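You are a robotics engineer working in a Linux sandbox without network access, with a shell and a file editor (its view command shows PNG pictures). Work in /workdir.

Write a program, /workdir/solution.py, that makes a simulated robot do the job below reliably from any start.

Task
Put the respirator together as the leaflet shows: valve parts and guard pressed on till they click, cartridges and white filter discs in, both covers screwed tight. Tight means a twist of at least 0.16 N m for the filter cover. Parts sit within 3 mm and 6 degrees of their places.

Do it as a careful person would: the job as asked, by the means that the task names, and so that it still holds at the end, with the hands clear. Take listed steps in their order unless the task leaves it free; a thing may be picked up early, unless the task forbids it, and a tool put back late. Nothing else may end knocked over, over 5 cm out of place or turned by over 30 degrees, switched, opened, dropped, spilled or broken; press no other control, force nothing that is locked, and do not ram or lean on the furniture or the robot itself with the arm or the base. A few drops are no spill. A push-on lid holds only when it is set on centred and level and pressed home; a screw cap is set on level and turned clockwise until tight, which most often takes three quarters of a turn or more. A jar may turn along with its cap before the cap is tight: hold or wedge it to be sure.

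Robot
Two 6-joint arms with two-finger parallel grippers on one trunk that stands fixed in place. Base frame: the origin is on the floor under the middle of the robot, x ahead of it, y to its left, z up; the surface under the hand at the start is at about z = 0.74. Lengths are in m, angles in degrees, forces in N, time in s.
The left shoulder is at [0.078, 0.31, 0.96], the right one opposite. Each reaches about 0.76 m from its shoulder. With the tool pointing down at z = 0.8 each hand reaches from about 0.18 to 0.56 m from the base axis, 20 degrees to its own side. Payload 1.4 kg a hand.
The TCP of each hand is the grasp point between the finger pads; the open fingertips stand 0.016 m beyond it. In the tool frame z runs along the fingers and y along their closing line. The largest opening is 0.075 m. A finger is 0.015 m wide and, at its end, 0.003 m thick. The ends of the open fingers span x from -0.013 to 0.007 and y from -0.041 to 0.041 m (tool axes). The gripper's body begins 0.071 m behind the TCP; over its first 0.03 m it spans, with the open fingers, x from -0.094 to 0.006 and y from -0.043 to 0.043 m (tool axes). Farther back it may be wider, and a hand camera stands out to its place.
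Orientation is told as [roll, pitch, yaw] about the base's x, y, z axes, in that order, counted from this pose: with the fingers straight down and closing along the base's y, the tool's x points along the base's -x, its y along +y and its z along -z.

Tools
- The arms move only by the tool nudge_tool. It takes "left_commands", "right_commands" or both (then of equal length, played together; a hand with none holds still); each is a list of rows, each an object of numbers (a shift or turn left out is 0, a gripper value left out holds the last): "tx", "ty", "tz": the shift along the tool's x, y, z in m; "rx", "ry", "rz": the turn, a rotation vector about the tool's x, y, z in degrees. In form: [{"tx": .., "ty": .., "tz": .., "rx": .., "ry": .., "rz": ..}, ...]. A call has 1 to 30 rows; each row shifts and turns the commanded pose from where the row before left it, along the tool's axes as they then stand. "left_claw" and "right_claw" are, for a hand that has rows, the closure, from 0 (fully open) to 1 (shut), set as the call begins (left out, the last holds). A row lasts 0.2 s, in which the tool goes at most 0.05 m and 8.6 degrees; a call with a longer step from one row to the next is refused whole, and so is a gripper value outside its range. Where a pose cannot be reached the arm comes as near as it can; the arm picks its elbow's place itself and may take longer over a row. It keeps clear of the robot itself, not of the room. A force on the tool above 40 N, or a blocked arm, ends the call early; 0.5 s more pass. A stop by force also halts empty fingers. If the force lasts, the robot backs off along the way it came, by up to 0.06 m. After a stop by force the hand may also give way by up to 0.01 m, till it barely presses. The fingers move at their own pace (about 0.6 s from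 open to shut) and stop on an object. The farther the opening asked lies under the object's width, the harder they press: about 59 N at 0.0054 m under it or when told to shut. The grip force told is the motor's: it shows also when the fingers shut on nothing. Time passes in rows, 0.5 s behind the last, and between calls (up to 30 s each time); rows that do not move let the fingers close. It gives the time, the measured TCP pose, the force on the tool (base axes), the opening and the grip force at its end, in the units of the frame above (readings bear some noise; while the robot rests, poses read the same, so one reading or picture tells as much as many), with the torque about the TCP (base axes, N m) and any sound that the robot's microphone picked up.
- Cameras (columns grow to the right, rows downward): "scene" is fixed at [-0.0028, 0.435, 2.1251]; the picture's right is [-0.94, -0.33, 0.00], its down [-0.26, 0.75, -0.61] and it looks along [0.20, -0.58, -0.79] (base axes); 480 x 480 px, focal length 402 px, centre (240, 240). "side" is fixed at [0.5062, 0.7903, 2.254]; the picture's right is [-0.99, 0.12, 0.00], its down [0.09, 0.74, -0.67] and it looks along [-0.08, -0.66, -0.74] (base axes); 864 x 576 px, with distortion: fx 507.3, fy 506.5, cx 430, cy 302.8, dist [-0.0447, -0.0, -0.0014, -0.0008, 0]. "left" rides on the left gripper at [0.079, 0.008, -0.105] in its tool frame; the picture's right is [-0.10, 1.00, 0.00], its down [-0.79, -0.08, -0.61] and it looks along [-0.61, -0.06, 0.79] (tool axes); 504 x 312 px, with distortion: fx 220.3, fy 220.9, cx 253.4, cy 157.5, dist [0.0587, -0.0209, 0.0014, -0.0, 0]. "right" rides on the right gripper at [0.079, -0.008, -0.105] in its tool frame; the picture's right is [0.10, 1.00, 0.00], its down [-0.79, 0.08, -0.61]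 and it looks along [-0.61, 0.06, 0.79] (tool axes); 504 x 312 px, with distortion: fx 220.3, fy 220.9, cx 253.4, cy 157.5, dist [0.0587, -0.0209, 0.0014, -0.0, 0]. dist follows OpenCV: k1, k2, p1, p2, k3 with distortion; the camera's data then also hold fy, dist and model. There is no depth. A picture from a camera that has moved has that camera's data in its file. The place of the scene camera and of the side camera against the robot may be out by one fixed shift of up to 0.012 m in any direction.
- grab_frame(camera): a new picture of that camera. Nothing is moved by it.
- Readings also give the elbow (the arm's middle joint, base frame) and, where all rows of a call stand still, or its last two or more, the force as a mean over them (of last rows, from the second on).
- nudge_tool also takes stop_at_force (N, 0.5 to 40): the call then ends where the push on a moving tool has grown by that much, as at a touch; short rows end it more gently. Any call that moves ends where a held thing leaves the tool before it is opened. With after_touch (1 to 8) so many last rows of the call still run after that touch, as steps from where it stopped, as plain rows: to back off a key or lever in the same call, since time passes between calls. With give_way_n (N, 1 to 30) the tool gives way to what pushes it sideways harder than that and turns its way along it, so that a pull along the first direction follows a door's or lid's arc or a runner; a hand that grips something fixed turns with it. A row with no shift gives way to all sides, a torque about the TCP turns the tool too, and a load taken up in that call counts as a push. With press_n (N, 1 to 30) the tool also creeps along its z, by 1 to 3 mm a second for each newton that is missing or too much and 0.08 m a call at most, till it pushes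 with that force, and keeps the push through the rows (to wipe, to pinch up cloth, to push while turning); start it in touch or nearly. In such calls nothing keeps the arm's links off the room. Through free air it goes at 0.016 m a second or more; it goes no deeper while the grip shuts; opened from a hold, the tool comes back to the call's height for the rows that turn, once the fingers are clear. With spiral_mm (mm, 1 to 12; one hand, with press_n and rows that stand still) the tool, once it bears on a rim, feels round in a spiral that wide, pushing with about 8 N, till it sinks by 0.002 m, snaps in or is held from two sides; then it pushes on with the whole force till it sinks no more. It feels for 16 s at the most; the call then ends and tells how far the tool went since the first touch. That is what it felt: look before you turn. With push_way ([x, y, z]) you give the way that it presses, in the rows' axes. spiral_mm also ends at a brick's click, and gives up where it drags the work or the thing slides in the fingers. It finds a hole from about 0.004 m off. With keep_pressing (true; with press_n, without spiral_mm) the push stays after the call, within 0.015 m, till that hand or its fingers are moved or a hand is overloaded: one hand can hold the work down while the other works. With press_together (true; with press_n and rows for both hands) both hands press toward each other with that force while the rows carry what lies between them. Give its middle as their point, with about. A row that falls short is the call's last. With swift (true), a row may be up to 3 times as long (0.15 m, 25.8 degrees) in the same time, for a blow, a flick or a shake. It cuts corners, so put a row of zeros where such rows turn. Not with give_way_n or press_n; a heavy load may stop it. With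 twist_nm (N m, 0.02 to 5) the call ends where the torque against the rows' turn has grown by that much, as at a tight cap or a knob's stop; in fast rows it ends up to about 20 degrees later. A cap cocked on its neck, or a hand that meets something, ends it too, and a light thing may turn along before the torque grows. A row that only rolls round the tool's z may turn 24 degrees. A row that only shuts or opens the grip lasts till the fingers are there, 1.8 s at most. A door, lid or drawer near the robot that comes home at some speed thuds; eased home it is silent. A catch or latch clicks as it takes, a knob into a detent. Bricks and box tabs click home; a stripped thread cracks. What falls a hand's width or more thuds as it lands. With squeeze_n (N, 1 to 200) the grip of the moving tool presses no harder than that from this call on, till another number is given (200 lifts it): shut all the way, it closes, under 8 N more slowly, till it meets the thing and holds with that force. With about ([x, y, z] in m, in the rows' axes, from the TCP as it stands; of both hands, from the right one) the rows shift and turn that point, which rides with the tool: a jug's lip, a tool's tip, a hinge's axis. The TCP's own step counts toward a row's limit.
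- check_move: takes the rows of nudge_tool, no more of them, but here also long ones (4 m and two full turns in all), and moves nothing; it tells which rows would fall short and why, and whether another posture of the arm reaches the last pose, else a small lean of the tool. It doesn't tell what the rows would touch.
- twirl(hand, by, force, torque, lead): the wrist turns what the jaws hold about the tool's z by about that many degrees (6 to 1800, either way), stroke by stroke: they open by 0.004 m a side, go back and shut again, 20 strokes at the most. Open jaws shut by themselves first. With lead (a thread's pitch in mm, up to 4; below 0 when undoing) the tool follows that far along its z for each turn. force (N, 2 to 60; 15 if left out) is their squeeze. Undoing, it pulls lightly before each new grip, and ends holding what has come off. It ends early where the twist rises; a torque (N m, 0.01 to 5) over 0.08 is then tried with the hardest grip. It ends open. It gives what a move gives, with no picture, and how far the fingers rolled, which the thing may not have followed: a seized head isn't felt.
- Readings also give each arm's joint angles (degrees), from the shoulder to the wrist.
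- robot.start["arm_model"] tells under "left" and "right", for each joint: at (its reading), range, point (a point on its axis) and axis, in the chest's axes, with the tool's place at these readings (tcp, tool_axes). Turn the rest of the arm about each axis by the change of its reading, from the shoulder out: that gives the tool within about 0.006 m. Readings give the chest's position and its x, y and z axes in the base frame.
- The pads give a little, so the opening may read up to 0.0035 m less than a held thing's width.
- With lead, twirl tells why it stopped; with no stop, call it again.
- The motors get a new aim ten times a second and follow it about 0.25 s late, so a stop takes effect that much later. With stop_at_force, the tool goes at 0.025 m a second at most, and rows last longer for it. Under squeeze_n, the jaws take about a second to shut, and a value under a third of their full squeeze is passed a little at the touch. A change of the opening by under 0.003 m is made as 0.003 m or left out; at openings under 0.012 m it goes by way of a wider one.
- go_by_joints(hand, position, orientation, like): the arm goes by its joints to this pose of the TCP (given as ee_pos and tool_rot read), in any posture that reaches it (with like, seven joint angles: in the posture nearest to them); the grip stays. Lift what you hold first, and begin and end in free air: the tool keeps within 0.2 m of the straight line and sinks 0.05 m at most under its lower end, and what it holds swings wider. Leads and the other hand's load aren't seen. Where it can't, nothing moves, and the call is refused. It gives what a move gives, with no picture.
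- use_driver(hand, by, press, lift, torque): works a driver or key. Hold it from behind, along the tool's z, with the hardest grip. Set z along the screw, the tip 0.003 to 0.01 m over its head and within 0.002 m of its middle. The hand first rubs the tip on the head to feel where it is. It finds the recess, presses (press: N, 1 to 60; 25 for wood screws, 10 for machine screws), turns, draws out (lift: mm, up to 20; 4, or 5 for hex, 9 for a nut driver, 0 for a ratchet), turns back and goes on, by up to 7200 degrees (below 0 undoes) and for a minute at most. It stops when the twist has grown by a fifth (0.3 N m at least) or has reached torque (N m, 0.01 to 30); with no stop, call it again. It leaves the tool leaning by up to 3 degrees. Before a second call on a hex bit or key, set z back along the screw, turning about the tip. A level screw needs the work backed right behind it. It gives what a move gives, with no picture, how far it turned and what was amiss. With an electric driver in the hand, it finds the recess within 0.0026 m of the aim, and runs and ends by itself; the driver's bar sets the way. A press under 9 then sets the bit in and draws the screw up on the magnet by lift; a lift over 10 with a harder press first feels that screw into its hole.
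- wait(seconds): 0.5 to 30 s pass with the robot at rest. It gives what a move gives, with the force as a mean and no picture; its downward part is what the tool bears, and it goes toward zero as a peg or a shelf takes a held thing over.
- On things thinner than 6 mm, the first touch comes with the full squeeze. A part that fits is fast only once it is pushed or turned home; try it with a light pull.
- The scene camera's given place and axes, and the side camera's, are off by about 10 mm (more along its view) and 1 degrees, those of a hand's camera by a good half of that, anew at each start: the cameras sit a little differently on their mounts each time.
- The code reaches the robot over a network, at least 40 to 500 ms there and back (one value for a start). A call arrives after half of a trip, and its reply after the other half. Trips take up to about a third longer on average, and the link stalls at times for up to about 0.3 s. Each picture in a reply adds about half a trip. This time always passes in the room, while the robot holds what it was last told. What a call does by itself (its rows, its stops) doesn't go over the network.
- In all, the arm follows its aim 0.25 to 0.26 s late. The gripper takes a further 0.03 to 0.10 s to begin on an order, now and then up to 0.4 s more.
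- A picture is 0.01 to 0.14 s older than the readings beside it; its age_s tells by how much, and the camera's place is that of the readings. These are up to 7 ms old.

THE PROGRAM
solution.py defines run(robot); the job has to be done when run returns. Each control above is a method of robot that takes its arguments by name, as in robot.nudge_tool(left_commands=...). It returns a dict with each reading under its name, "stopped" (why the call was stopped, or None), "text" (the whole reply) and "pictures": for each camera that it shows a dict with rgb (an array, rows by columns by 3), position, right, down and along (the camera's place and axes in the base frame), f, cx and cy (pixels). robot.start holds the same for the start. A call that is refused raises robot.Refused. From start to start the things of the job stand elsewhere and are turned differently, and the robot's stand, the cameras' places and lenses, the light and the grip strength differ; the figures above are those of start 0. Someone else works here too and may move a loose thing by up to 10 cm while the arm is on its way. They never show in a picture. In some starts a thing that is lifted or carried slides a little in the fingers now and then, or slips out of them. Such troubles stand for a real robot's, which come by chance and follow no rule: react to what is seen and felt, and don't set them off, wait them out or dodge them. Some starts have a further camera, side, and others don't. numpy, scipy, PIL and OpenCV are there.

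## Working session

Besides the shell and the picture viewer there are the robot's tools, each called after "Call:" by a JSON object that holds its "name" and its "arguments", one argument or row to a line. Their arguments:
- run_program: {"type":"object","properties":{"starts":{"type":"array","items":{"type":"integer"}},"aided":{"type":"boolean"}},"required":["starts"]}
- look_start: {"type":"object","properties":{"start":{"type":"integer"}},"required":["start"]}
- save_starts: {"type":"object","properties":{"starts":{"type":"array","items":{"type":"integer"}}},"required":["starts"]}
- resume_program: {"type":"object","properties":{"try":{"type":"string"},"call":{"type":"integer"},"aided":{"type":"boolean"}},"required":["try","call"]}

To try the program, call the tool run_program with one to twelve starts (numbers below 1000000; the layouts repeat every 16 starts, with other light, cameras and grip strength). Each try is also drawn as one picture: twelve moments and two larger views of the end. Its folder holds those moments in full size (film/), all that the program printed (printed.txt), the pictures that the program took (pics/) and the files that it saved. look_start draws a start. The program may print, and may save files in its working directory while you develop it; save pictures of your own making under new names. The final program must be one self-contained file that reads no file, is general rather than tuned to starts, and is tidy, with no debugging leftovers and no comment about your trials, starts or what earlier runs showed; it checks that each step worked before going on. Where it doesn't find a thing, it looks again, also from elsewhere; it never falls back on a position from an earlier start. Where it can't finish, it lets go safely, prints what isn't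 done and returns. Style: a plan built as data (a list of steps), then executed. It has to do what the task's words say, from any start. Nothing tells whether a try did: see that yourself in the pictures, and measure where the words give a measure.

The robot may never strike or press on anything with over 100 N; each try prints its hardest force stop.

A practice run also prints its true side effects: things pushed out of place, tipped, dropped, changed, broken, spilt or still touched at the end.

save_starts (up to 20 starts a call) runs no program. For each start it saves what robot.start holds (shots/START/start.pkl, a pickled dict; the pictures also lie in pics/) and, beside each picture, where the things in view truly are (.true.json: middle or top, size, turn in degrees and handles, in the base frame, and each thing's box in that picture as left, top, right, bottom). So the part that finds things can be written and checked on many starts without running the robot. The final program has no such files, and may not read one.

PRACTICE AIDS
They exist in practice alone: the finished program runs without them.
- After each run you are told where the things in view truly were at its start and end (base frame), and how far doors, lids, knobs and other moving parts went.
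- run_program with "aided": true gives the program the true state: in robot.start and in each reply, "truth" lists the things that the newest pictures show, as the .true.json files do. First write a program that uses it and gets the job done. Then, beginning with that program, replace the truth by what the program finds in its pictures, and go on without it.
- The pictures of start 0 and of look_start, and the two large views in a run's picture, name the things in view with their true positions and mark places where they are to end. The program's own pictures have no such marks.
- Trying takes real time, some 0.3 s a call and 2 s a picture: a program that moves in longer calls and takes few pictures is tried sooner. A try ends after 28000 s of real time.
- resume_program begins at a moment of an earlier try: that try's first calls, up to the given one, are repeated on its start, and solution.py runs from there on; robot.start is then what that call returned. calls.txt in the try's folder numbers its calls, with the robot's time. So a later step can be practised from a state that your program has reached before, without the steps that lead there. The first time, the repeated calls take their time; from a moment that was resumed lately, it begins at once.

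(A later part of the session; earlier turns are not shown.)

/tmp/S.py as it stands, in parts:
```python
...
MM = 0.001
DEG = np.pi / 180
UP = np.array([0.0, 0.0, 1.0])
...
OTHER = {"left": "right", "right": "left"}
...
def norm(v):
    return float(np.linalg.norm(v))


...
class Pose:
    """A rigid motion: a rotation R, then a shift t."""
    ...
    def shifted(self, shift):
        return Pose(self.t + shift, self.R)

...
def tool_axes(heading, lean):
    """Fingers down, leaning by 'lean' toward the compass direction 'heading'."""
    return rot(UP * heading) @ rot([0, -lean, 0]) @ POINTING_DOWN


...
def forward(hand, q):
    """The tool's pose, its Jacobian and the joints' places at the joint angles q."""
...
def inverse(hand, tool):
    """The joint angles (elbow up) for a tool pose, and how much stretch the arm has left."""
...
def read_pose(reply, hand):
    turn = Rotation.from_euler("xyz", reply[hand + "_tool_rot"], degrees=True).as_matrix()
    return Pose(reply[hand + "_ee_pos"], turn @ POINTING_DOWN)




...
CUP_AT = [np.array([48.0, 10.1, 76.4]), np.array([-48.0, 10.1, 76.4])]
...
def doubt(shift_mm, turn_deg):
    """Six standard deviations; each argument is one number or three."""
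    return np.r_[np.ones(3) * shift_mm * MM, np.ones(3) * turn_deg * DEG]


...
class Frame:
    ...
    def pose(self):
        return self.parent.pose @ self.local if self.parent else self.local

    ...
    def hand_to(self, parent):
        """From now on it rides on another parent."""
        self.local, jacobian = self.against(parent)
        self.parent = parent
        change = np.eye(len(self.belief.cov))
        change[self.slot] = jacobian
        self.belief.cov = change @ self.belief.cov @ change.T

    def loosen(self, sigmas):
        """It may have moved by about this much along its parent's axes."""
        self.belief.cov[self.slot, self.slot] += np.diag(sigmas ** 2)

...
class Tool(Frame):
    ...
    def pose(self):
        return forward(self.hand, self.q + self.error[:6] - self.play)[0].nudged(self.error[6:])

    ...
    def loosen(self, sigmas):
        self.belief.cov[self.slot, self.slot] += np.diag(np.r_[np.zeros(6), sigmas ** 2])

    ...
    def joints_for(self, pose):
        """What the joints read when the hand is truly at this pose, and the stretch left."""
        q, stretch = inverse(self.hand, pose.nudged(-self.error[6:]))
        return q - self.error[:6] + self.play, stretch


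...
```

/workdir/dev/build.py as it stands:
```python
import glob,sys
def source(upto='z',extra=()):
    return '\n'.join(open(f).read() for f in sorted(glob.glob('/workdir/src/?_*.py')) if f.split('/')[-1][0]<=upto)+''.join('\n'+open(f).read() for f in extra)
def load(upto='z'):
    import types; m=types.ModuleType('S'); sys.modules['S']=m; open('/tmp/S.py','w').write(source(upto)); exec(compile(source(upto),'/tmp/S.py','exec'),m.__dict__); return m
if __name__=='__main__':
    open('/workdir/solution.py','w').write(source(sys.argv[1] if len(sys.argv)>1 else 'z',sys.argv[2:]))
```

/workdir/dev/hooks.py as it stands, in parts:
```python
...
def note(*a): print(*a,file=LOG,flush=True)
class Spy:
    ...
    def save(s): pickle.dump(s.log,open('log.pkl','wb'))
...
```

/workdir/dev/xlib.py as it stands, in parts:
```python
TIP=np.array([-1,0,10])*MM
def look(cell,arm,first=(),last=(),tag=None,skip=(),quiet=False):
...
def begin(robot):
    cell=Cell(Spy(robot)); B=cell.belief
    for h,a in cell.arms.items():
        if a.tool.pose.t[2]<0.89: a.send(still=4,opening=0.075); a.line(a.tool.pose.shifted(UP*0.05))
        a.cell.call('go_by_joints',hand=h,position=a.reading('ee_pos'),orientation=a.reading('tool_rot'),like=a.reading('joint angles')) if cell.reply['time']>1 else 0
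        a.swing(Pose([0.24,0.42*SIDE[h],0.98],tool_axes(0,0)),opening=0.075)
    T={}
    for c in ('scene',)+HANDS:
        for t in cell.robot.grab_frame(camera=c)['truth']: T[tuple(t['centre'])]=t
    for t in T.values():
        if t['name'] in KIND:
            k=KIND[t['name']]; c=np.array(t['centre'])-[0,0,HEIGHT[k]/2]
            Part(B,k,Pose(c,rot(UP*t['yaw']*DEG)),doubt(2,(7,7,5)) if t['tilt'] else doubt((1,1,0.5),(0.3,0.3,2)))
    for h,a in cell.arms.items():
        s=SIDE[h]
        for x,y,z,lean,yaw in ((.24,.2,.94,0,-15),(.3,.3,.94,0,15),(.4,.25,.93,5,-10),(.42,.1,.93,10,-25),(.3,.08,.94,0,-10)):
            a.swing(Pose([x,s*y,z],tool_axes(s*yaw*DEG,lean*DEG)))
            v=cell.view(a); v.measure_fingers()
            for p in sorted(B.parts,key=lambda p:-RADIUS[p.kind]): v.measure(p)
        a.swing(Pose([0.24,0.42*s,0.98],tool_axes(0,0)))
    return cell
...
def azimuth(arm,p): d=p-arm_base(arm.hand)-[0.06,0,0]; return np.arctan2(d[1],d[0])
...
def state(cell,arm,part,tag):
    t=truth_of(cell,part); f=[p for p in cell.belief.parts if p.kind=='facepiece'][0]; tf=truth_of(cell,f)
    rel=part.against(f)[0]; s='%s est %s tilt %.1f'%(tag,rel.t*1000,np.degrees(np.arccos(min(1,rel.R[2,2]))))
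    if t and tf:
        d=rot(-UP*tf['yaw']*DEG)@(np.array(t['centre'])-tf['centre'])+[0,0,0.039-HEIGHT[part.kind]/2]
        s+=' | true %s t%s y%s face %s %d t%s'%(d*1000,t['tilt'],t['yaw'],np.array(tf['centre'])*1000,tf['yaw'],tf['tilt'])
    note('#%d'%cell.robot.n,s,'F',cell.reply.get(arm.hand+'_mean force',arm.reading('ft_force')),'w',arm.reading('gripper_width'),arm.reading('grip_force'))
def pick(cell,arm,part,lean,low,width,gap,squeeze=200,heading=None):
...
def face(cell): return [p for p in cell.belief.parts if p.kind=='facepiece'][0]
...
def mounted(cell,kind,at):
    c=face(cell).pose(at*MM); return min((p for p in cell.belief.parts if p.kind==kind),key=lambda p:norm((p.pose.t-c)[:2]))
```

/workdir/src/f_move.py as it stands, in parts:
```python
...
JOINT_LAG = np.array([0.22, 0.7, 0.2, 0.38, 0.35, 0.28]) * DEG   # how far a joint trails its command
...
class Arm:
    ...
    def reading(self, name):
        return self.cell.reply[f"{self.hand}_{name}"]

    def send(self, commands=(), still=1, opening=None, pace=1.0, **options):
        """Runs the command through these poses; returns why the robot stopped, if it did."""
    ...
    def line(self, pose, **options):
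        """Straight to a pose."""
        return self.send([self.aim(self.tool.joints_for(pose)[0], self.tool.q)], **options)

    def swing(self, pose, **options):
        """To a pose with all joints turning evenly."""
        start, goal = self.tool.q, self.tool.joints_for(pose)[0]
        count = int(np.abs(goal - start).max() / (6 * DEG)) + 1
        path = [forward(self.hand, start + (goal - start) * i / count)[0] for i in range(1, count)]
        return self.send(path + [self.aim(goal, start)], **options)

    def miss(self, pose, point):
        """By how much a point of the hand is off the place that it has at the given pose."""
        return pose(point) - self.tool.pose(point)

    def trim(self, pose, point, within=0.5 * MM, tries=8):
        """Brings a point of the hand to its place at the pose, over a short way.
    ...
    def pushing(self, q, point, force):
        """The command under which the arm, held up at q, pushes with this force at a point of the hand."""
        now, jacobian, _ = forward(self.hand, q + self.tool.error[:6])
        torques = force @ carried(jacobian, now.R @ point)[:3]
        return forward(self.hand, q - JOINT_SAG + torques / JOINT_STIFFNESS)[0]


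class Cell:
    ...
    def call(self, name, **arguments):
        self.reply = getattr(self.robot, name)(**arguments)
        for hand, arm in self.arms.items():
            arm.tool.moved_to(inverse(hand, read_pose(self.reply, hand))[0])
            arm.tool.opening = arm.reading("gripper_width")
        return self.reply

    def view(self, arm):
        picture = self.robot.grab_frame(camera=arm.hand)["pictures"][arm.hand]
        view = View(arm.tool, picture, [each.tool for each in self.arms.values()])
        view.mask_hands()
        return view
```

```bash
cd /workdir; cat > dev/x2.py <<'E'
def rep(R,tag):
    r0=R.log[-1][2]; r=R.grab_frame(camera='right'); T=r['truth']
    f=[t for t in T if 'facep' in t['name']][0]; c=min([t for t in T if 'cover' in t['name']],key=lambda t:norm(np.array(t['centre'])-f['centre']))
    note(tag,'face',np.array(f['centre'])*1000,f['yaw'],'t',f['tilt'],'cover z',round(c['centre'][2]*1000-748-16.5,1),'rel yaw',c['yaw']-f['yaw'],'t',c['tilt'],'| rot',r0['right_tool_rot'],'T',r0['right_torque'],'F',r0['right_ft_force'],'w',r0['right_gripper_width'],r0['stopped'],r0.get('heard'))
def run(robot):
    R=Spy(robot)
    try:
        for i in range(4):
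            R.nudge_tool(right_commands=[dict(rz=5)]*3+[{}]*2); rep(R,'turn%d'%i)
        for i in range(6):
            r=R.twirl(hand='right',by=60,force=20,torque=0.25,lead=3); note(r['text'][:600] if i==0 else ''); rep(R,'twirl%d'%i)
    finally: R.save()
E
python3 dev/build.py f dev/hooks.py dev/xlib.py dev/x2.py
```

```text
(no output)
```

Call:
{"name": "resume_program", "arguments": {
  "try": "022_start1",
  "call": 680,
  "aided": true
}}

```text
start 1: the program ran to its end; ended at 1397 s after 20 calls; force stops 0; side effects: mask cover1 is still touched; picture: runs/023_start1/film.png
truly, at the start (base frame, m): respirator facepiece middle [0.472, -0.148, 0.787], turned -88.0 degrees; filter cartridge middle [0.262, -0.056, 0.759], turned 175.0 degrees; white filter disc middle [0.364, 0.114, 0.758], turned -88.0 degrees; filter cartridge middle [0.265, -0.252, 0.759], turned 141.0 degrees; white filter disc middle [0.383, -0.416, 0.758], turned -88.0 degrees; valve seat middle [0.337, -0.051, 0.76], turned -16.0 degrees; orange valve disc middle [0.323, -0.153, 0.754], turned -88.0 degrees; valve guard middle [0.346, -0.217, 0.765], turned 89.0 degrees; blue valve disc middle [0.574, -0.023, 0.752], turned 136.0 degrees; filter cover middle [0.5, 0.193, 0.763], turned 21.0 degrees; blue valve disc middle [0.277, -0.356, 0.753], turned -142.0 degrees; filter cover middle [0.592, -0.428, 0.763], turned -96.0 degrees; respirator board middle [0.423, -0.15, 0.748], turned -88.0 degrees; respirator leaflet middle [0.707, -0.15, 0.873], turned -90.0 degrees
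truly, at the end (base frame, m): respirator facepiece middle [0.41, -0.111, 0.788], turned -64.0 degrees; filter cartridge middle [0.26, -0.056, 0.759], turned 174.0 degrees; white filter disc middle [0.364, 0.114, 0.758], turned -88.0 degrees; filter cartridge middle [0.44, -0.149, 0.827], turned 154.0 degrees; white filter disc middle [0.438, -0.147, 0.843], turned -52.0 degrees; valve guard middle [0.364, -0.133, 0.816], turned 129.0 degrees; blue valve disc middle [0.575, -0.023, 0.752], turned 135.0 degrees; filter cover middle [0.5, 0.194, 0.763], turned 21.0 degrees; filter cover middle [0.441, -0.15, 0.839], turned -148.0 degrees; respirator board middle [0.423, -0.149, 0.748], turned -88.0 degrees; respirator leaflet middle [0.707, -0.15, 0.873], turned -90.0 degrees
```

```bash
cd /workdir; grep -v "stops so far': '1" runs/023_start1/log.txt | cut -c1-500 | tail -32;  tail -1 runs/023_start1/calls.txt
```

```text
left_tool_rot: [-0.6, -2.4, 2.3]
left_ft_force: [0.6, 0.4, 0.3]
left_torque: [0.01, -0.01, 0.0]
left_gripper_width: 0.0751
left_grip_force: 0.1
left_joint angles: [-28.6, -5.1, 0.0, 109.1, 74.2, 88.4, -26.3]
left_elbow: [0.057, 0.298, 1.2231]
right_ee_pos: [0.4459, -0.153, 0.8648]
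right_tool_rot: [-4.6, -2.7, -101.6]
right_ft_force: [2.2, 0.8, 2.7]
right_torque: [-0.04, 0.1, 0.0]
right_gripper_width: 0.0751
right_grip_force: 0.0
right_joint angles: [15.6, 35.0, 0.0, 84.9, 65.5, 90.3, 117.3]
right_elbow: [0.2249, -0.254, 1.1761]
chest position:
twirl0 face [ 409. -110.  787.] -65.0 t 0 cover z 74.5 rel yaw -79.0 t 0 | rot [-4.6, -2.7, -101.6] T [-0.04, 0.1, 0.0] F [2.2, 0.8, 2.7] w 0.0751 the force on the tool changed by as much as was asked; the commanded pose is now the measured one None
   #11 twirl {'stopped': 'the arm has no room for the strokes', 'fingers rolled': 3.0, 'strokes': 3}

twirl1 face [ 409. -110.  787.] -65.0 t 0 cover z 74.5 rel yaw -80.0 t 0 | rot [-4.8, -2.5, -101.9] T [0.01, -0.08, 0.0] F [-2.6, -0.9, 2.1] w 0.0691 the arm has no room for the strokes None
   #13 twirl {'stopped': 'the arm has no room for the strokes', 'fingers rolled': 3.0, 'strokes': 3}

twirl2 face [ 409. -110.  787.] -64.0 t 0 cover z 74.5 rel yaw -82.0 t 0 | rot [-6.2, -2.5, -102.6] T [-0.03, -0.03, 0.0] F [-1.1, 0.1, 3.6] w 0.0682 the arm has no room for the strokes None
   #15 twirl {'stopped': 'the arm has no room for the strokes', 'fingers rolled': 3.0, 'strokes': 3}

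twirl3 face [ 409. -110.  787.] -64.0 t 0 cover z 74.5 rel yaw -84.0 t 0 | rot [-5.9, -1.1, -93.2] T [0.02, -0.08, 0.05] F [0.8, -0.5, 1.3] w 0.0691 the arm has no room for the strokes None
   #17 twirl {'stopped': 'the arm has no room for the strokes', 'fingers rolled': 3.0, 'strokes': 3}

twirl4 face [ 409. -110.  787.] -65.0 t 0 cover z 74.5 rel yaw -83.0 t 0 | rot [-6.0, -2.4, -103.1] T [-0.08, 0.01, 0.0] F [1.8, 0.5, 3.2] w 0.0688 the arm has no room for the strokes None
   #19 twirl {'stopped': 'the arm has no room for the strokes', 'fingers rolled': 3.0, 'strokes': 3}

twirl5 face [ 410. -110.  788.] -64.0 t 1 cover z 74.5 rel yaw -84.0 t 1 | rot [-6.6, -2.4, -103.7] T [-0.06, -0.04, 0.0] F [2.3, 0.6, 3.4] w 0.0695 the arm has no room for the strokes None
700 1396.6 s grab_frame
```

```bash
cd /workdir; grep -E "^turn|#9 " runs/023_start1/log.txt | cut -c1-330; python3 - <<'E'
import pickle
L=pickle.load(open('runs/023_start1/log.pkl','rb'))
print(L[0][2]['right_joint angles'],L[0][2]['right_tool_rot'])
print({k:v for k,v in L[9][2].items() if not k.startswith(('left','right')) and k not in('text','truth','pictures')})
E
tail -22 runs/023_start1/calls.txt | head -14
```

```text
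turn0 face [ 413. -114.  787.] -59.0 t 0 cover z 75.5 rel yaw -3.0 t 0 | rot [-0.9, 3.1, 3.1] T [0.27, -0.03, 0.04] F [5.2, 1.5, 3.7] w 0.0686 None None
turn1 face [ 412. -114.  787.] -60.0 t 1 cover z 75.5 rel yaw -17.0 t 1 | rot [-1.6, 3.0, -12.0] T [0.25, -0.06, 0.1] F [4.5, 1.6, 2.7] w 0.0686 None None
turn2 face [ 411. -111.  788.] -63.0 t 1 cover z 76.5 rel yaw -28.0 t 2 | rot [-2.7, 3.1, -26.8] T [0.25, -0.11, 0.05] F [4.3, 1.5, 3.2] w 0.0686 None None
turn3 face [ 410. -109.  789.] -65.0 t 2 cover z 76.5 rel yaw -41.0 t 2 | rot [-3.3, 2.4, -41.8] T [0.25, -0.08, 0.09] F [4.1, 1.0, 4.7] w 0.0686 None None
   #9 twirl {'stopped': 'the force on the tool changed by as much as was asked; the commanded pose is now the measured one', 'fingers rolled': 30.0, 'strokes': 1}
[20.8, 50.0, 0.0, 62.7, 70.6, 90.1, 3.5] [-0.4, 3.3, 17.2]
{'stopped': 'the force on the tool changed by as much as was asked; the commanded pose is now the measured one', 'time': 1144.1, 'chest position': [-0.0001, 0.0001, 0.9599], 'chest axes': [[1.0, 0.0, 0.0], [0.0, 1.0, 0.0], [0.0, 0.0, 1.0]], 'stops so far': '1, the hardest at 42 N', 'fingers rolled': 30.0, 'strokes': 1}
679 1103.4 s grab_frame
680 1106.9 s nudge_tool
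681 1109.0 s nudge_tool
682 1109.5 s grab_frame
683 1111.9 s nudge_tool
684 1112.5 s grab_frame
685 1114.8 s nudge_tool
686 1115.3 s grab_frame
687 1117.7 s nudge_tool
688 1118.2 s grab_frame
689 1144.1 s twirl
690 1144.6 s grab_frame
691 1195.0 s twirl
692 1195.5 s grab_frame
```

```bash
cd /workdir; cat >> dev/xlib.py <<'E'
def rep(cell,arm,tag):
    R=cell.robot; r0=cell.reply; T=R.seen; h=arm.hand; o=OTHER[h]
    f=[t for t in T if 'facep' in t['name']][0]; c=min([t for t in T if 'cover' in t['name']],key=lambda t:norm(np.array(t['centre'])-arm.tool.pose.t))
    lag=np.degrees(inverse(h,arm.command)[0]-arm.tool.q)
    note('#%d'%R.n,tag,'face',np.array(f['centre'])*1000,f['yaw'],'t',f['tilt'],'z',round(c['centre'][2]*1000-748-16.5,1),'rel',(c['yaw']-f['yaw']+180)%360-180,'| yaw',r0[h+'_tool_rot'][2],'Tz',r0[h+'_torque'][2],'F',r0.get(h+'_mean force',r0[h+'_ft_force']),'Fo',r0[o+'_ft_force'],'lag',lag,(r0['stopped'] or '')[:30],r0.get('heard') or '')
def fork(cell,arm,at,other,lean=50):
    f=face(cell)
    def goal(back):
        c=f.pose(np.r_[at[:2],64]*MM); d=f.pose(other*MM)-c; R=tool_axes(np.arctan2(d[1],d[0]),lean*DEG)
        return Pose(c-R@(TIP-[0,0,0.004])-R[:,2]*back,R)
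    arm.swing(goal(0.07).shifted(UP*0.04),opening=0.075); look(cell,arm,last=[f]); arm.line(goal(0.05)); look(cell,arm,last=[f]); arm.line(goal(0),pace=0.2); look(cell,arm,last=[f],tag='fork'); note('fork miss',arm.miss(goal(0),TIP)*1000)
def on_cover(cell,arm,at,heading,lean,z):
    c=face(cell).pose(np.r_[at[:2],z]*MM); R=tool_axes(azimuth(arm,c)+heading*DEG,lean*DEG); return Pose(c-R@TIP,R)
def arc(cell,arm,h0,h1,centre,lean,push,step=5,**kw):
    az=azimuth(arm,centre); cmds=[]; q0=arm.tool.q; lag=np.zeros(6)
    n=int(np.ceil(abs(h1-h0)/step))
    for h in np.linspace(h0,h1,n+1)[1:]:
        R=tool_axes(az+h*DEG,lean*DEG); q=arm.tool.joints_for(Pose(centre-R@TIP,R))[0]
        lag=np.clip(lag+(q-q0)*2,-JOINT_LAG,JOINT_LAG); q0=q
        cmds.append(arm.pushing(q+lag,TIP,-UP*push))
    return arm.send(cmds,still=3,**kw)
E
cat > dev/x2.py <<'E'
def run(robot):
    cell=begin(robot); a=cell.arms['right']; b=cell.arms['left']; f=face(cell); at=CUP_AT[0]
    try:
        p=mounted(cell,'cover',at)
        for x in cell.belief.parts:
            if x is not f and x.pose.t[2]>0.79: x.hand_to(f)
        fork(cell,b,CUP_AT[1],CUP_AT[0])
        a.swing(on_cover(cell,a,at,50,5,150)); look(cell,a,last=[f,p]); a.line(on_cover(cell,a,at,50,5,120)); look(cell,a,last=[f,p]); a.trim(on_cover(cell,a,at,50,5,116),TIP)
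        for k in range(6):
            a.trim(on_cover(cell,a,at,50,5,95),TIP,0.001,tries=4); a.send(still=5,opening=0,squeeze_n=30); f.loosen(doubt((1,1,.2),(.3,.3,2))); p.loosen(doubt((0,0,1),0)); look(cell,a,last=[f,p]); rep(cell,a,'closed')
            c=a.tool.pose(TIP); done=False
            for h in range(50,-40,-15):
                why=arc(cell,a,h,h-15,c,5,4); cell.view(a); rep(cell,a,'turn')
                if why or cell.reply.get('heard') or abs(a.reading('torque')[2])>0.45: done=True; break
            if done: break
            a.send([forward(a.hand,a.tool.q)[0]],still=2); a.send(still=3,opening=0.075); f.loosen(doubt((3,3,.2),(.3,.3,5))); look(cell,a,last=[f,p],tag='open'); rep(cell,a,'open')
            arc(cell,a,-40,50,f.pose(np.r_[at[:2],95]*MM),5,0,step=7); f.loosen(doubt((1,1,.2),(.3,.3,2))); look(cell,a,last=[f,p]); rep(cell,a,'back')
    finally: cell.robot.save()
E
python3 dev/build.py f dev/hooks.py dev/xlib.py dev/x2.py
```

```text
(no output)
```

Call:
{"name": "resume_program", "arguments": {
  "try": "022_start1",
  "call": 680,
  "aided": true
}}

```text
start 1: the program ran to its end; ended at 1293 s after 103 calls; force stops 0; side effects: mask face is still touched; mask cover1 is still touched; picture: runs/024_start1/film.png
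truly, at the start (base frame, m): respirator facepiece middle [0.472, -0.148, 0.787], turned -88.0 degrees; filter cartridge middle [0.262, -0.056, 0.759], turned 175.0 degrees; white filter disc middle [0.364, 0.114, 0.758], turned -88.0 degrees; filter cartridge middle [0.265, -0.252, 0.759], turned 141.0 degrees; white filter disc middle [0.383, -0.416, 0.758], turned -88.0 degrees; valve seat middle [0.337, -0.051, 0.76], turned -16.0 degrees; orange valve disc middle [0.323, -0.153, 0.754], turned -88.0 degrees; valve guard middle [0.346, -0.217, 0.765], turned 89.0 degrees; blue valve disc middle [0.574, -0.023, 0.752], turned 136.0 degrees; filter cover middle [0.5, 0.193, 0.763], turned 21.0 degrees; blue valve disc middle [0.277, -0.356, 0.753], turned -142.0 degrees; filter cover middle [0.592, -0.428, 0.763], turned -96.0 degrees; respirator board middle [0.423, -0.15, 0.748], turned -88.0 degrees; respirator leaflet middle [0.707, -0.15, 0.873], turned -90.0 degrees
truly, at the end (base frame, m): respirator facepiece middle [0.411, -0.121, 0.787], turned -59.0 degrees; filter cartridge middle [0.26, -0.056, 0.759], turned 174.0 degrees; white filter disc middle [0.364, 0.114, 0.758], turned -88.0 degrees; white filter disc middle [0.442, -0.156, 0.843], turned -47.0 degrees; valve guard middle [0.367, -0.147, 0.815], turned 134.0 degrees; blue valve disc middle [0.575, -0.023, 0.752], turned 135.0 degrees; filter cover middle [0.5, 0.194, 0.763], turned 21.0 degrees; filter cover middle [0.445, -0.157, 0.838], turned 143.0 degrees; respirator board middle [0.423, -0.149, 0.748], turned -88.0 degrees; respirator leaflet middle [0.707, -0.15, 0.873], turned -90.0 degrees
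```

```bash
cd /workdir; grep -v "stops so far': '1" runs/024_start1/log.txt | cut -c1-230 | tail -62;  tail -1 runs/024_start1/calls.txt
```

```text
  look #37 fork blu:75 fac:90
fork miss [ 1.7 -1.8  2.3]
#55 closed face [ 414. -115.  787.] -59.0 t 0 z 75.5 rel 12.0 | yaw 67.0 Tz -0.01 F [5.43, 1.6, -0.47] Fo [-2.0, 1.8, 0.9] lag [ 0.2 -3.4 -0.7  0.1 -0.7  0.2]  
#57 turn face [ 414. -116.  787.] -60.0 t 0 z 74.5 rel 1.0 | yaw 54.9 Tz 0.45 F [-0.03, -0.82, 9.99] Fo [-1.1, 2.6, -0.4] lag [-0.2  1.1  0.3 -1.4 -0.1  3.5]  
#59 turn face [ 415. -116.  787.] -62.0 t 0 z 74.5 rel -15.0 | yaw 37.5 Tz 0.09 F [-4.5, -2.31, 9.36] Fo [-1.2, 1.8, 0.6] lag [-0.1  1.5 -0.  -1.1 -0.   1.2]  
#61 turn face [ 415. -116.  787.] -62.0 t 0 z 74.5 rel -30.0 | yaw 22.4 Tz 0.09 F [-1.45, -0.08, 9.3] Fo [-0.9, 1.9, -0.2] lag [-0.1  1.1  0.3 -1.5  0.3  1.1]  
#63 turn face [ 415. -116.  787.] -62.0 t 0 z 74.5 rel -45.0 | yaw 7.2 Tz 0.07 F [-0.22, 0.07, 7.63] Fo [-0.9, 2.0, 0.4] lag [-0.1  0.2  0.8 -1.5  0.4  0.8]  
#65 turn face [ 416. -116.  787.] -62.0 t 0 z 74.5 rel -60.0 | yaw -7.4 Tz 0.08 F [0.58, 0.35, 7.88] Fo [-0.8, 2.4, -0.1] lag [-0.2  0.   1.  -1.3  0.6  1.1]  
#67 turn face [ 416. -116.  787.] -63.0 t 0 z 74.5 rel -74.0 | yaw -22.8 Tz 0.05 F [5.4, 2.02, 8.85] Fo [-0.8, 1.2, -0.6] lag [-0.   0.   0.9 -1.   0.9  0.8]  
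  look #70 open fac:59 cov:77
#70 open face [ 416. -116.  787.] -63.0 t 0 z 74.5 rel -74.0 | yaw -22.7 Tz -0.04 F [-0.73, 0.4, 2.24] Fo [-0.9, 1.1, 1.1] lag [ 0.  -0.9  0.1 -0.1  0.2  0.1]  
#72 back face [ 418. -124.  794.] -56.0 t 10 z 72.5 rel -72.0 | yaw 63.6 Tz -0.52 F [8.97, 0.12, -2.17] Fo [-3.2, 2.0, 1.0] lag [ 1.3 -3.2  0.4  2.6 -1.9 -2.1]  
#78 closed face [ 412. -121.  787.] -55.0 t 0 z 74.5 rel -72.0 | yaw 63.8 Tz 0.03 F [-4.68, -1.77, 2.49] Fo [-1.0, 0.5, 0.7] lag [ 0.5 -0.2 -0.7 -0.2  0.8  0.7]  
#80 turn face [ 411. -121.  787.] -58.0 t 0 z 74.5 rel -82.0 | yaw 51.1 Tz 0.12 F [-5.46, -3.5, 9.4] Fo [-0.1, 1.1, 0.1] lag [ 0.3  1.4  0.6 -1.4  1.   0.8]  
#82 turn face [ 411. -121.  787.] -58.0 t 0 z 74.5 rel -96.0 | yaw 36.9 Tz 0.09 F [-0.6, -0.9, 9.42] Fo [0.4, 2.1, 0.7] lag [ 0.2  1.2  0.8 -1.9  0.2  1.1]  
#84 turn face [ 411. -121.  787.] -58.0 t 0 z 74.5 rel -111.0 | yaw 21.6 Tz 0.09 F [-3.53, -1.5, 7.11] Fo [0.2, 1.1, 0.9] lag [ 0.1  0.6 -0.  -1.   0.5  1. ]  
#86 turn face [ 411. -121.  787.] -58.0 t 0 z 73.5 rel -126.0 | yaw 6.7 Tz 0.08 F [-0.51, -0.58, 8.57] Fo [0.7, 1.0, -0.3] lag [ 0.2  0.7  0.6 -0.9  0.6  1.1]  
#88 turn face [ 411. -121.  787.] -59.0 t 0 z 73.5 rel -139.0 | yaw -7.8 Tz 0.08 F [2.74, -0.02, 8.12] Fo [-0.9, 0.3, -0.1] lag [ 0.1 -0.   0.8 -1.1  0.7  1.5]  
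#90 turn face [ 411. -121.  787.] -59.0 t 0 z 73.5 rel -154.0 | yaw -22.9 Tz 0.11 F [4.77, 0.48, 8.1] Fo [-1.2, 0.6, 0.6] lag [ 0.2 -0.   0.8 -1.1  0.9  1.4]  
  look #93 open fac:58 cov:74
#93 open face [ 411. -121.  787.] -58.0 t 0 z 73.5 rel -155.0 | yaw -23.0 Tz -0.01 F [-0.72, 0.05, 2.78] Fo [0.6, 1.1, 0.2] lag [ 0.2 -0.7 -0.4 -0.   0.1  0. ]  
#95 back face [ 411. -121.  787.] -57.0 t 0 z 73.5 rel -148.0 | yaw 65.9 Tz -0.07 F [6.39, 1.06, -1.71] Fo [-1.1, 0.4, 0.4] lag [ 0.3 -3.  -0.2  0.6 -0.5 -0.2]  
#101 closed face [ 411. -122.  787.] -57.0 t 0 z 73.5 rel -148.0 | yaw 66.1 Tz 0.01 F [2.81, 1.21, -0.02] Fo [0.9, 0.3, 0.9] lag [ 0.2 -2.6 -0.6  0.2  0.7  0.3]  
#103 turn face [ 411. -121.  787.] -59.0 t 0 z 73.5 rel -158.0 | yaw 54.1 Tz 0.6 F [-6.39, -3.42, 8.49] Fo [1.6, 1.2, 0.1] lag [-0.1  1.6  0.3 -0.8  0.7  3.7]  
783 1292.2 s grab_frame
```

```bash
cd /workdir; grep "stops so far': '1" runs/024_start1/log.txt | cut -c1-230 | grep -v "nudge_tool {'stops so far': '1, the hardest at 42 N'}$" | head;  python3 - <<'E'
import pickle,sys,numpy as np
np.set_printoptions(precision=1,suppress=True,linewidth=200)
L=pickle.load(open('runs/024_start1/log.pkl','rb'))
for i in list(range(38,60))+[68,69,71]:
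    n,kw,r=L[i]
    if n=='nudge_tool': 
        rows=kw.get('right_commands',[]); print(i,len(rows),np.array([sum(x.get(k,0) for x in rows)*(1000 if k[0]=='t' else 1) for k in('tx','ty','tz','rx','ry','rz')]),np.array(r['right_ee_pos'])*1000,r['right_joint angles'],r['right_ft_force'],r['right_torque'],r['left_ft_force'])
E
python3 - <<'E'
import cv2,glob
f=sorted(glob.glob('/workdir/runs/024_start1/film/*')); print(f[-3:],[cv2.imread(x).shape for x in f[-2:]])
E
```

```text
38 19 [-338.3  123.6   87.5   -2.    -4.5  -71.5] [ 439.5 -158.2  892. ] [23.2, 38.6, 0.0, 72.4, 68.6, 86.0, -44.1] [-8.2, -3.5, -1.7] [-0.06, 0.0, -0.03] [-1.2, 2.9, 1.3]
40 2 [ 0.9  2.1 20.1  1.1 -0.5  0.4] [ 442.2 -153.   873.6] [23.6, 38.5, 0.0, 76.6, 62.6, 86.0, -43.5] [5.5, 1.1, 1.9] [0.16, 0.12, -0.02] [-2.5, 3.0, 1.3]
42 3 [ 0.2 -1.2  3.6 -0.6 -0.4  0. ] [ 442.5 -153.   871.4] [23.6, 38.6, 0.0, 77.1, 62.0, 85.9, -43.5] [-2.8, -2.3, -0.6] [0.13, 0.04, 0.02] [-2.0, 3.8, 1.4]
43 4 [-0.6  0.  -5.1  0.4 -0.4 -0. ] [ 442.9 -153.1  871.5] [23.6, 38.5, 0.0, 77.1, 61.9, 85.9, -43.5] [2.3, 0.2, 0.8] [0.09, 0.07, -0.04] [-1.5, 2.4, 0.9]
44 4 [-0.6 -0.  -5.   0.4 -0.4 -0. ] [ 442.8 -153.1  871.9] [23.5, 38.5, 0.0, 77.1, 62.0, 85.9, -43.5] [3.8, 1.1, -0.7] [0.06, 0.01, -0.05] [-1.3, 2.8, 0.4]
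45 3 [-0.6 -0.1 -4.6  0.4 -0.4 -0. ] [ 442.5 -153.2  874.3] [23.5, 38.2, 0.0, 77.0, 62.3, 85.7, -43.5] [2.8, 0.8, -0.7] [0.02, -0.05, -0.01] [-1.4, 2.5, 0.8]
46 2 [ 0.7 -1.5 -2.4  0.7  0.2 -0. ] [ 442.7 -153.2  876.5] [23.6, 37.9, 0.0, 77.0, 62.4, 85.9, -43.6] [2.6, 0.6, -1.2] [0.03, -0.02, -0.05] [-1.8, 2.8, 1.1]
47 2 [-2.3 -3.   0.4  0.7 -0.5 -0.1] [ 443.6 -153.2  877. ] [23.5, 37.8, 0.0, 77.0, 62.2, 85.9, -43.6] [0.3, 0.3, -1.2] [0.02, 0.03, -0.01] [-0.2, 2.2, 0.4]
48 2 [ 2.3  1.5 -0.5 -0.3  0.6  0. ] [ 443.8 -153.1  878.6] [23.5, 37.6, 0.0, 77.0, 62.2, 86.0, -43.6] [4.0, 1.4, -0.1] [0.03, 0.01, 0.01] [-1.3, 2.7, 0.8]
49 2 [ 6.1  3.5 22.8 -2.3  2.5  0.2] [ 442.2 -153.4  871.2] [23.7, 38.8, 0.0, 76.8, 62.4, 86.2, -43.5] [-4.8, -3.3, 1.1] [0.25, 0.04, 0.01] [-1.5, 2.8, 1.0]
50 8 [-0.7  0.8 23.2 -1.8  0.6  0.2] [ 440.  -154.5  845.1] [23.5, 42.2, 0.0, 77.4, 60.8, 85.9, -43.5] [-1.3, -1.9, 2.7] [0.15, -0.01, 0.03] [-1.4, 2.4, 0.5]
51 6 [ -3.4  -2.1 -11.2   1.2  -1.3  -0.1] [ 440.9 -154.3  845.8] [23.5, 42.2, 0.0, 77.2, 60.9, 85.9, -43.7] [5.2, 1.6, 0.0] [0.11, 0.05, -0.03] [-0.1, 2.2, 0.7]
52 6 [-2.6 -1.4 -9.7  1.  -1.  -0.1] [ 441.8 -154.6  848.1] [23.5, 41.8, 0.0, 77.3, 60.7, 86.1, -43.7] [1.9, 0.0, -2.7] [0.1, -0.02, -0.01] [-1.8, 2.4, 1.3]
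53 5 [-2.  -1.1 -7.5  0.8 -0.8 -0.1] [ 444.3 -156.1  852.6] [23.4, 41.0, 0.0, 77.5, 60.5, 86.6, -43.7] [0.4, -1.1, -3.7] [0.04, -0.01, -0.01] [-1.3, 2.6, 0.7]
54 5 [0 0 0 0 0 0] [ 444.1 -155.5  854.4] [23.4, 40.7, 0.0, 77.6, 60.4, 86.5, -43.6] [4.8, 2.1, 0.2] [-0.1, -0.05, -0.01] [-2.0, 1.8, 0.9]
56 6 [14.3  4.  36.3 -0.5  2.6 16. ] [ 442.9 -158.1  852. ] [22.5, 40.3, 0.0, 78.9, 58.2, 87.2, -32.4] [0.2, -0.5, 9.5] [0.28, 0.04, 0.45] [-1.1, 2.6, -0.4]
58 6 [ 0.2 -0.5  2.2  1.5  0.2 15. ] [ 442.  -157.7  851.3] [21.5, 40.7, 0.0, 78.2, 57.7, 88.5, -15.9] [-4.3, -1.0, 9.6] [0.15, 0.12, 0.09] [-1.2, 1.8, 0.6]
68 3 [ 0.9  2.  -4.7 -0.6  0.6 -0.8] [ 444.5 -154.1  851.4] [17.9, 40.2, 0.0, 79.1, 58.1, 92.6, 40.6] [-1.4, -0.5, 5.8] [-0.16, 0.04, -0.04] [-0.7, 1.9, 0.2]
69 3 [0 0 0 0 0 0] [ 443.1 -154.5  846. ] [17.8, 40.9, 0.0, 79.2, 58.1, 92.6, 40.5] [-0.7, 0.8, 2.3] [-0.04, 0.07, -0.04] [-0.9, 1.1, 1.1]
71 16 [  3.5   2.2  -8.   -8.7  -0.1 -89.5] [ 454.4 -166.7  838.3] [21.8, 41.8, 0.0, 79.5, 55.9, 87.7, -41.8] [8.4, -0.7, -2.5] [0.04, 0.39, -0.52] [-3.2, 2.0, 1.0]
['/workdir/runs/024_start1/film/09_1242s.png', '/workdir/runs/024_start1/film/10_1293s.png', '/workdir/runs/024_start1/film/11_1293s.png'] [(400, 640, 3), (400, 640, 3)]
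```

View /workdir/runs/024_start1/film.png

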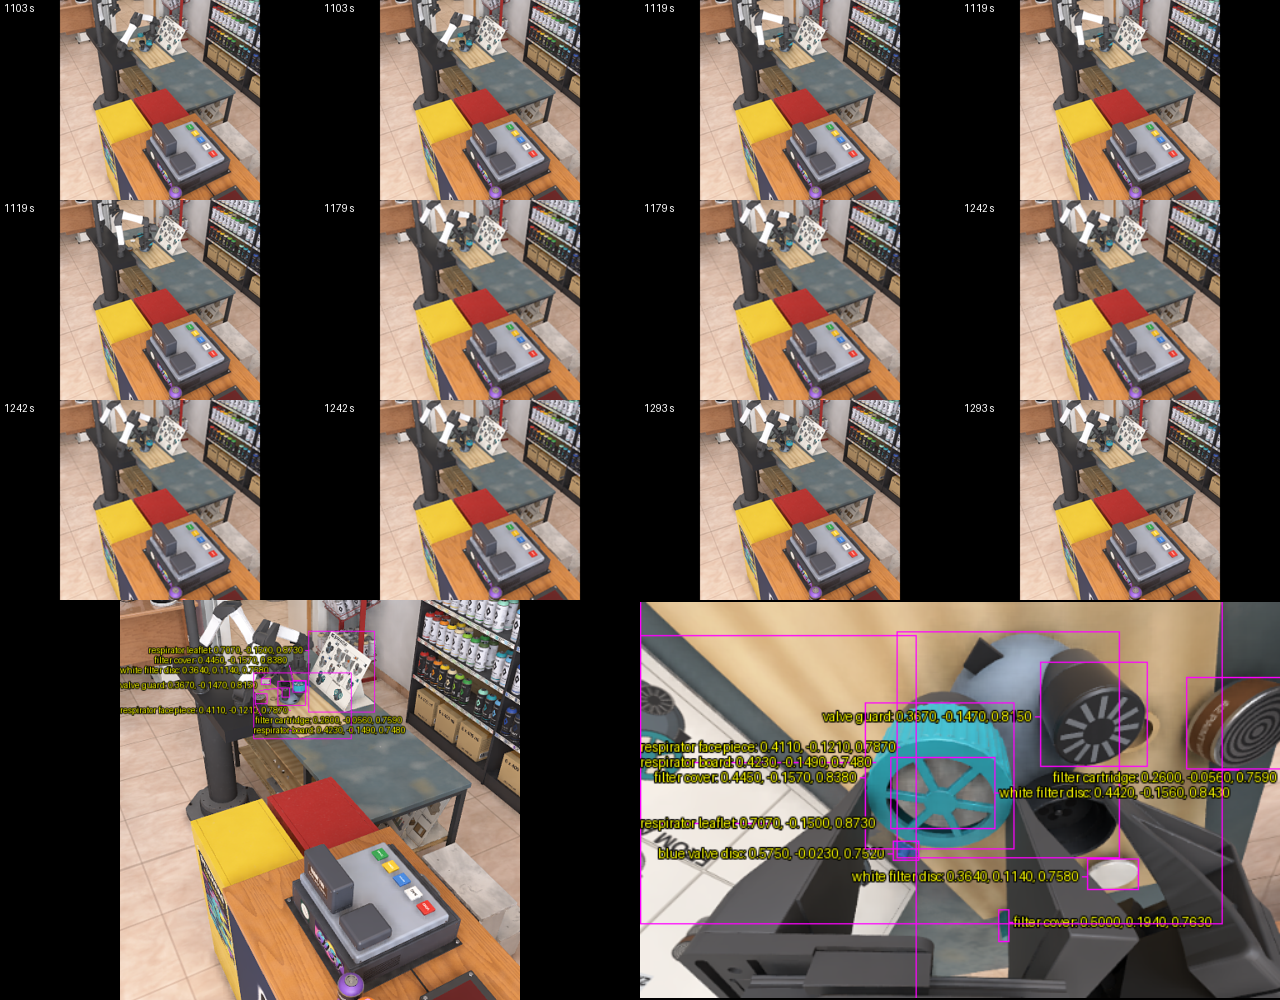

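```bash
cd /workdir; cat > dev/t.py <<'E'
import sys,pickle; sys.path.insert(0,'dev')
import build; build.load('f'); from S import *
np.set_printoptions(precision=1,suppress=True,linewidth=200)
L=pickle.load(open('runs/024_start1/log.pkl','rb'))
def cloud(lo,hi):
    g=np.stack(np.meshgrid(*[np.linspace(a,b,12) for a,b in zip(lo,hi)]),-1).reshape(-1,3); return g*MM
P=cloud((-94,-43,-130),(6,43,-71))
from scipy.spatial import cKDTree
for i in (54,56,58,60,66,71,77,79,100,102):
    r=L[i][2]; a,b=read_pose(r,'right'),read_pose(r,'left'); d,j=cKDTree(a(P)).query(b(P)); k=d.argmin()
    print(i,round(d[k]*1000,1),P[j[k]]*1000,P[k]*1000,np.array(r['left_ee_pos'])*1000,r['left_tool_rot'],r['left_torque'])
E
python3 dev/t.py; python3 - <<'E'
import pickle,cv2,numpy as np
L=pickle.load(open('/workdir/runs/024_start1/log.pkl','rb'))
ims=[list(L[i][2]['pictures'].values())[0]['rgb'][::-1,::-1,::-1] for i in (37,55,72,103)]
cv2.imwrite('/workdir/dev/a.png',cv2.resize(np.vstack([np.hstack(ims[:2]),np.hstack(ims[2:])]),None,fx=1.5,fy=1.5))
E
```

```text
54 19.3 [-94.   43.  -81.7] [-94.  43. -71.] [386.  -69.3 826.3] [-4.5, -52.4, -54.4] [-0.06, 0.02, -0.01]
56 35.9 [-94.   43.  -81.7] [-94.  43. -71.] [390.6 -65.6 826.2] [-4.9, -52.3, -52.2] [-0.29, 0.31, 0.04]
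58 57.0 [-66.7  43.  -87.1] [-94.  43. -71.] [389.3 -67.5 826.5] [-3.9, -52.5, -53.9] [-0.03, -0.01, 0.14]
60 59.0 [  6.   43.  -92.5] [-94.  -11.7 -71. ] [389.2 -67.7 826.6] [-3.9, -52.5, -54.0] [0.02, 0.02, 0.1]
66 67.0 [  6.   43.  -97.8] [-94.   27.4 -71. ] [388.8 -68.5 826.8] [-3.9, -52.5, -54.1] [0.02, 0.02, 0.05]
71 36.6 [-94.   43.  -97.8] [-94.  43. -71.] [383.1 -72.1 826.5] [-4.4, -52.4, -55.0] [-0.23, -0.52, 0.26]
77 29.4 [-94.  43. -71.] [-94.  43. -71.] [383.4 -68.7 824. ] [-4.8, -51.5, -54.0] [-0.02, 0.1, 0.03]
79 43.5 [-84.9  43.  -76.4] [-94.  43. -71.] [382.8 -65.3 821.4] [-6.0, -50.6, -52.6] [-0.12, 0.15, 0.05]
100 21.6 [-94.  43. -71.] [-94.  43. -71.] [384.1 -71.2 825.2] [-4.2, -52.0, -55.0] [0.02, 0.07, 0.0]
102 37.1 [-94.  43. -71.] [-94.  43. -71.] [385.1 -68.  824. ] [-7.0, -51.4, -50.9] [-0.19, 0.63, 0.0]
```

View /workdir/dev/a.png

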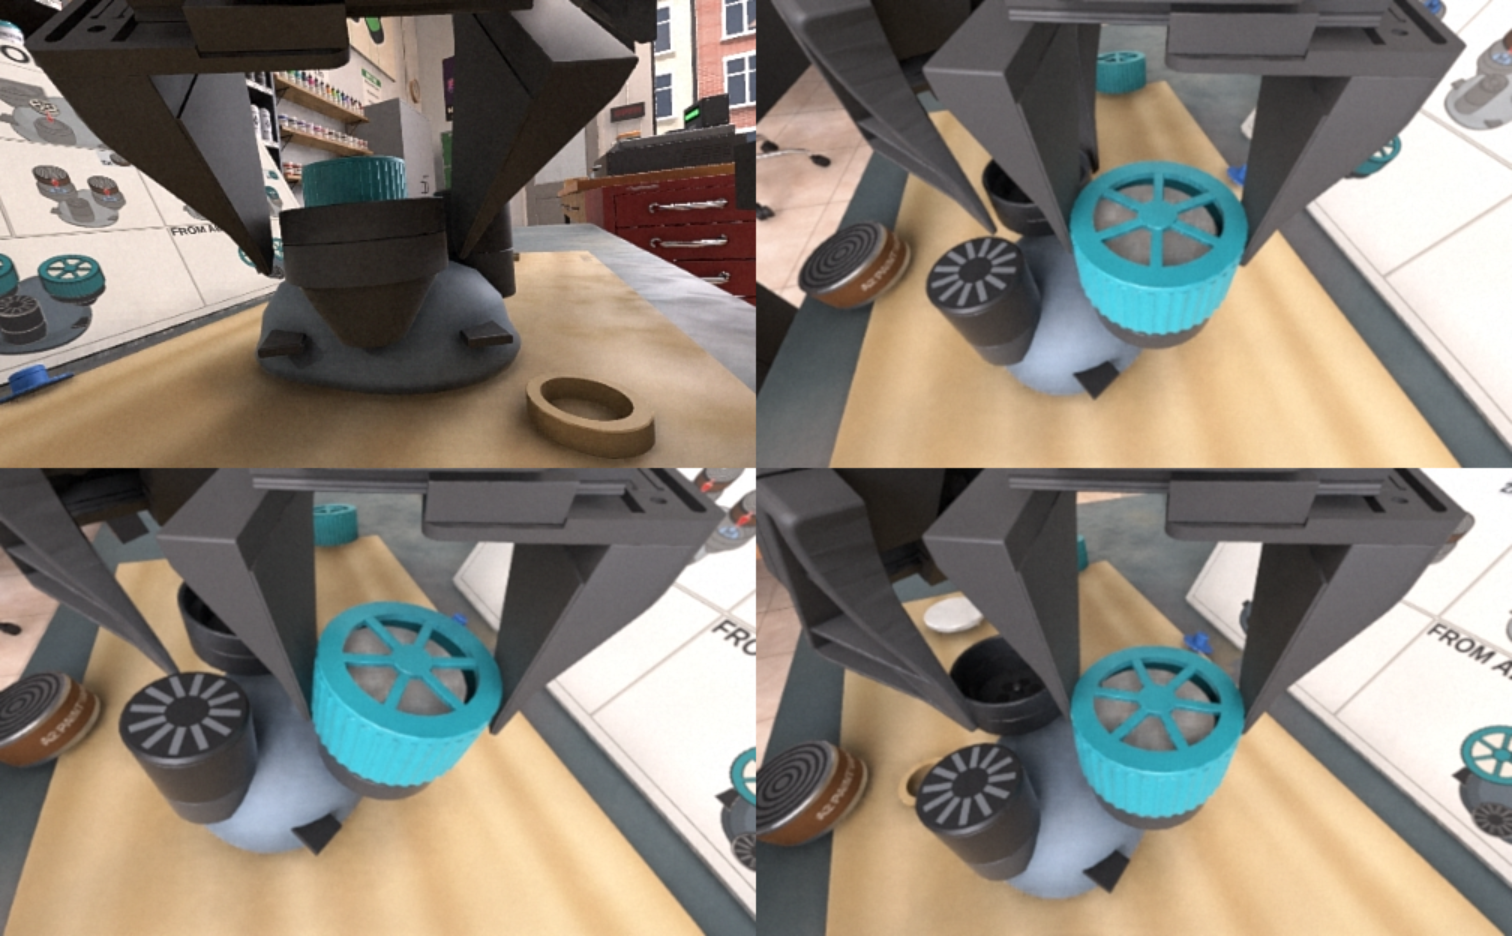

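```bash
cd /workdir; python3 - <<'E'
s=open('/workdir/dev/xlib.py').read()
s=s.replace("""        a.cell.call('go_by_joints',hand=h,position=a.reading('ee_pos'),orientation=a.reading('tool_rot'),like=a.reading('joint angles')) if cell.reply['time']>1 else 0
""","""        a.command=read_pose(cell.reply,h); a.cell.call('go_by_joints',hand=h,position=a.reading('ee_pos'),orientation=a.reading('tool_rot'),like=a.reading('joint angles'))
""")
s=s.replace("'Fo',r0[o+'_ft_force'],","'Fo',r0[o+'_ft_force'],'To',r0[o+'_torque'],")
open('/workdir/dev/xlib.py','w').write(s)
E
cat > dev/x2.py <<'E'
def run(robot):
    cell=begin(robot); a=cell.arms['right']; b=cell.arms['left']; f=face(cell); at=CUP_AT[0]
    try:
        p=mounted(cell,'cover',at)
        for x in cell.belief.parts:
            if x is not f and x.pose.t[2]>0.79: x.hand_to(f)
        fork(cell,b,CUP_AT[1],CUP_AT[0],55); A=10; Z=-80
        a.swing(on_cover(cell,a,at,A,5,150)); look(cell,a,last=[f,p]); a.line(on_cover(cell,a,at,A,5,120)); look(cell,a,last=[f,p]); a.trim(on_cover(cell,a,at,A,5,116),TIP)
        for k in range(5):
            a.trim(on_cover(cell,a,at,A,5,95),TIP,0.001,tries=4); a.send(still=5,opening=0,squeeze_n=30); f.loosen(doubt((1,1,.2),(.3,.3,2))); p.loosen(doubt((0,0,1),0)); look(cell,a,last=[f,p]); rep(cell,a,'closed')
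            c=a.tool.pose(TIP); done=False
            for h in range(A,Z,-10):
                why=arc(cell,a,h,h-10,c,5,4); cell.view(a); rep(cell,a,'turn')
                if why or cell.reply.get('heard') or abs(a.reading('torque')[2])>1.5: done=True; break
            if done: break
            a.send([forward(a.hand,a.tool.q)[0]],still=2); a.send(still=3,opening=0.075); f.loosen(doubt((3,3,.2),(.3,.3,5))); look(cell,a,last=[f,p],tag='open'); rep(cell,a,'open')
            arc(cell,a,Z,A,f.pose(np.r_[at[:2],95]*MM),5,0,step=7); f.loosen(doubt((1,1,.2),(.3,.3,2))); look(cell,a,last=[f,p]); rep(cell,a,'back')
    finally: cell.robot.save()
E
python3 dev/build.py f dev/hooks.py dev/xlib.py dev/x2.py
```

```text
(no output)
```

Call:
{"name": "resume_program", "arguments": {
  "try": "024_start1",
  "call": 773,
  "aided": true
}}

```text
start 1: the program ran to its end; ended at 1584 s after 189 calls; force stops 0; side effects: mask face is still touched; picture: runs/025_start1/film.png
truly, at the start (base frame, m): respirator facepiece middle [0.472, -0.148, 0.787], turned -88.0 degrees; filter cartridge middle [0.262, -0.056, 0.759], turned 175.0 degrees; white filter disc middle [0.364, 0.114, 0.758], turned -88.0 degrees; filter cartridge middle [0.265, -0.252, 0.759], turned 141.0 degrees; white filter disc middle [0.383, -0.416, 0.758], turned -88.0 degrees; valve seat middle [0.337, -0.051, 0.76], turned -16.0 degrees; orange valve disc middle [0.323, -0.153, 0.754], turned -88.0 degrees; valve guard middle [0.346, -0.217, 0.765], turned 89.0 degrees; blue valve disc middle [0.574, -0.023, 0.752], turned 136.0 degrees; filter cover middle [0.5, 0.193, 0.763], turned 21.0 degrees; blue valve disc middle [0.277, -0.356, 0.753], turned -142.0 degrees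; filter cover middle [0.592, -0.428, 0.763], turned -96.0 degrees; respirator board middle [0.423, -0.15, 0.748], turned -88.0 degrees; respirator leaflet middle [0.707, -0.15, 0.873], turned -90.0 degrees
truly, at the end (base frame, m): respirator facepiece middle [0.413, -0.119, 0.787], turned -69.0 degrees; filter cartridge middle [0.259, -0.056, 0.759], turned 174.0 degrees; white filter disc middle [0.364, 0.114, 0.758], turned -88.0 degrees; white filter disc middle [0.437, -0.158, 0.843], turned -56.0 degrees; valve guard middle [0.365, -0.138, 0.815], turned 125.0 degrees; blue valve disc middle [0.575, -0.023, 0.752], turned 135.0 degrees; filter cover middle [0.5, 0.194, 0.763], turned 21.0 degrees; filter cover middle [0.44, -0.16, 0.835], turned 65.0 degrees; respirator board middle [0.423, -0.149, 0.748], turned -88.0 degrees; respirator leaflet middle [0.707, -0.15, 0.873], turned -90.0 degrees
```

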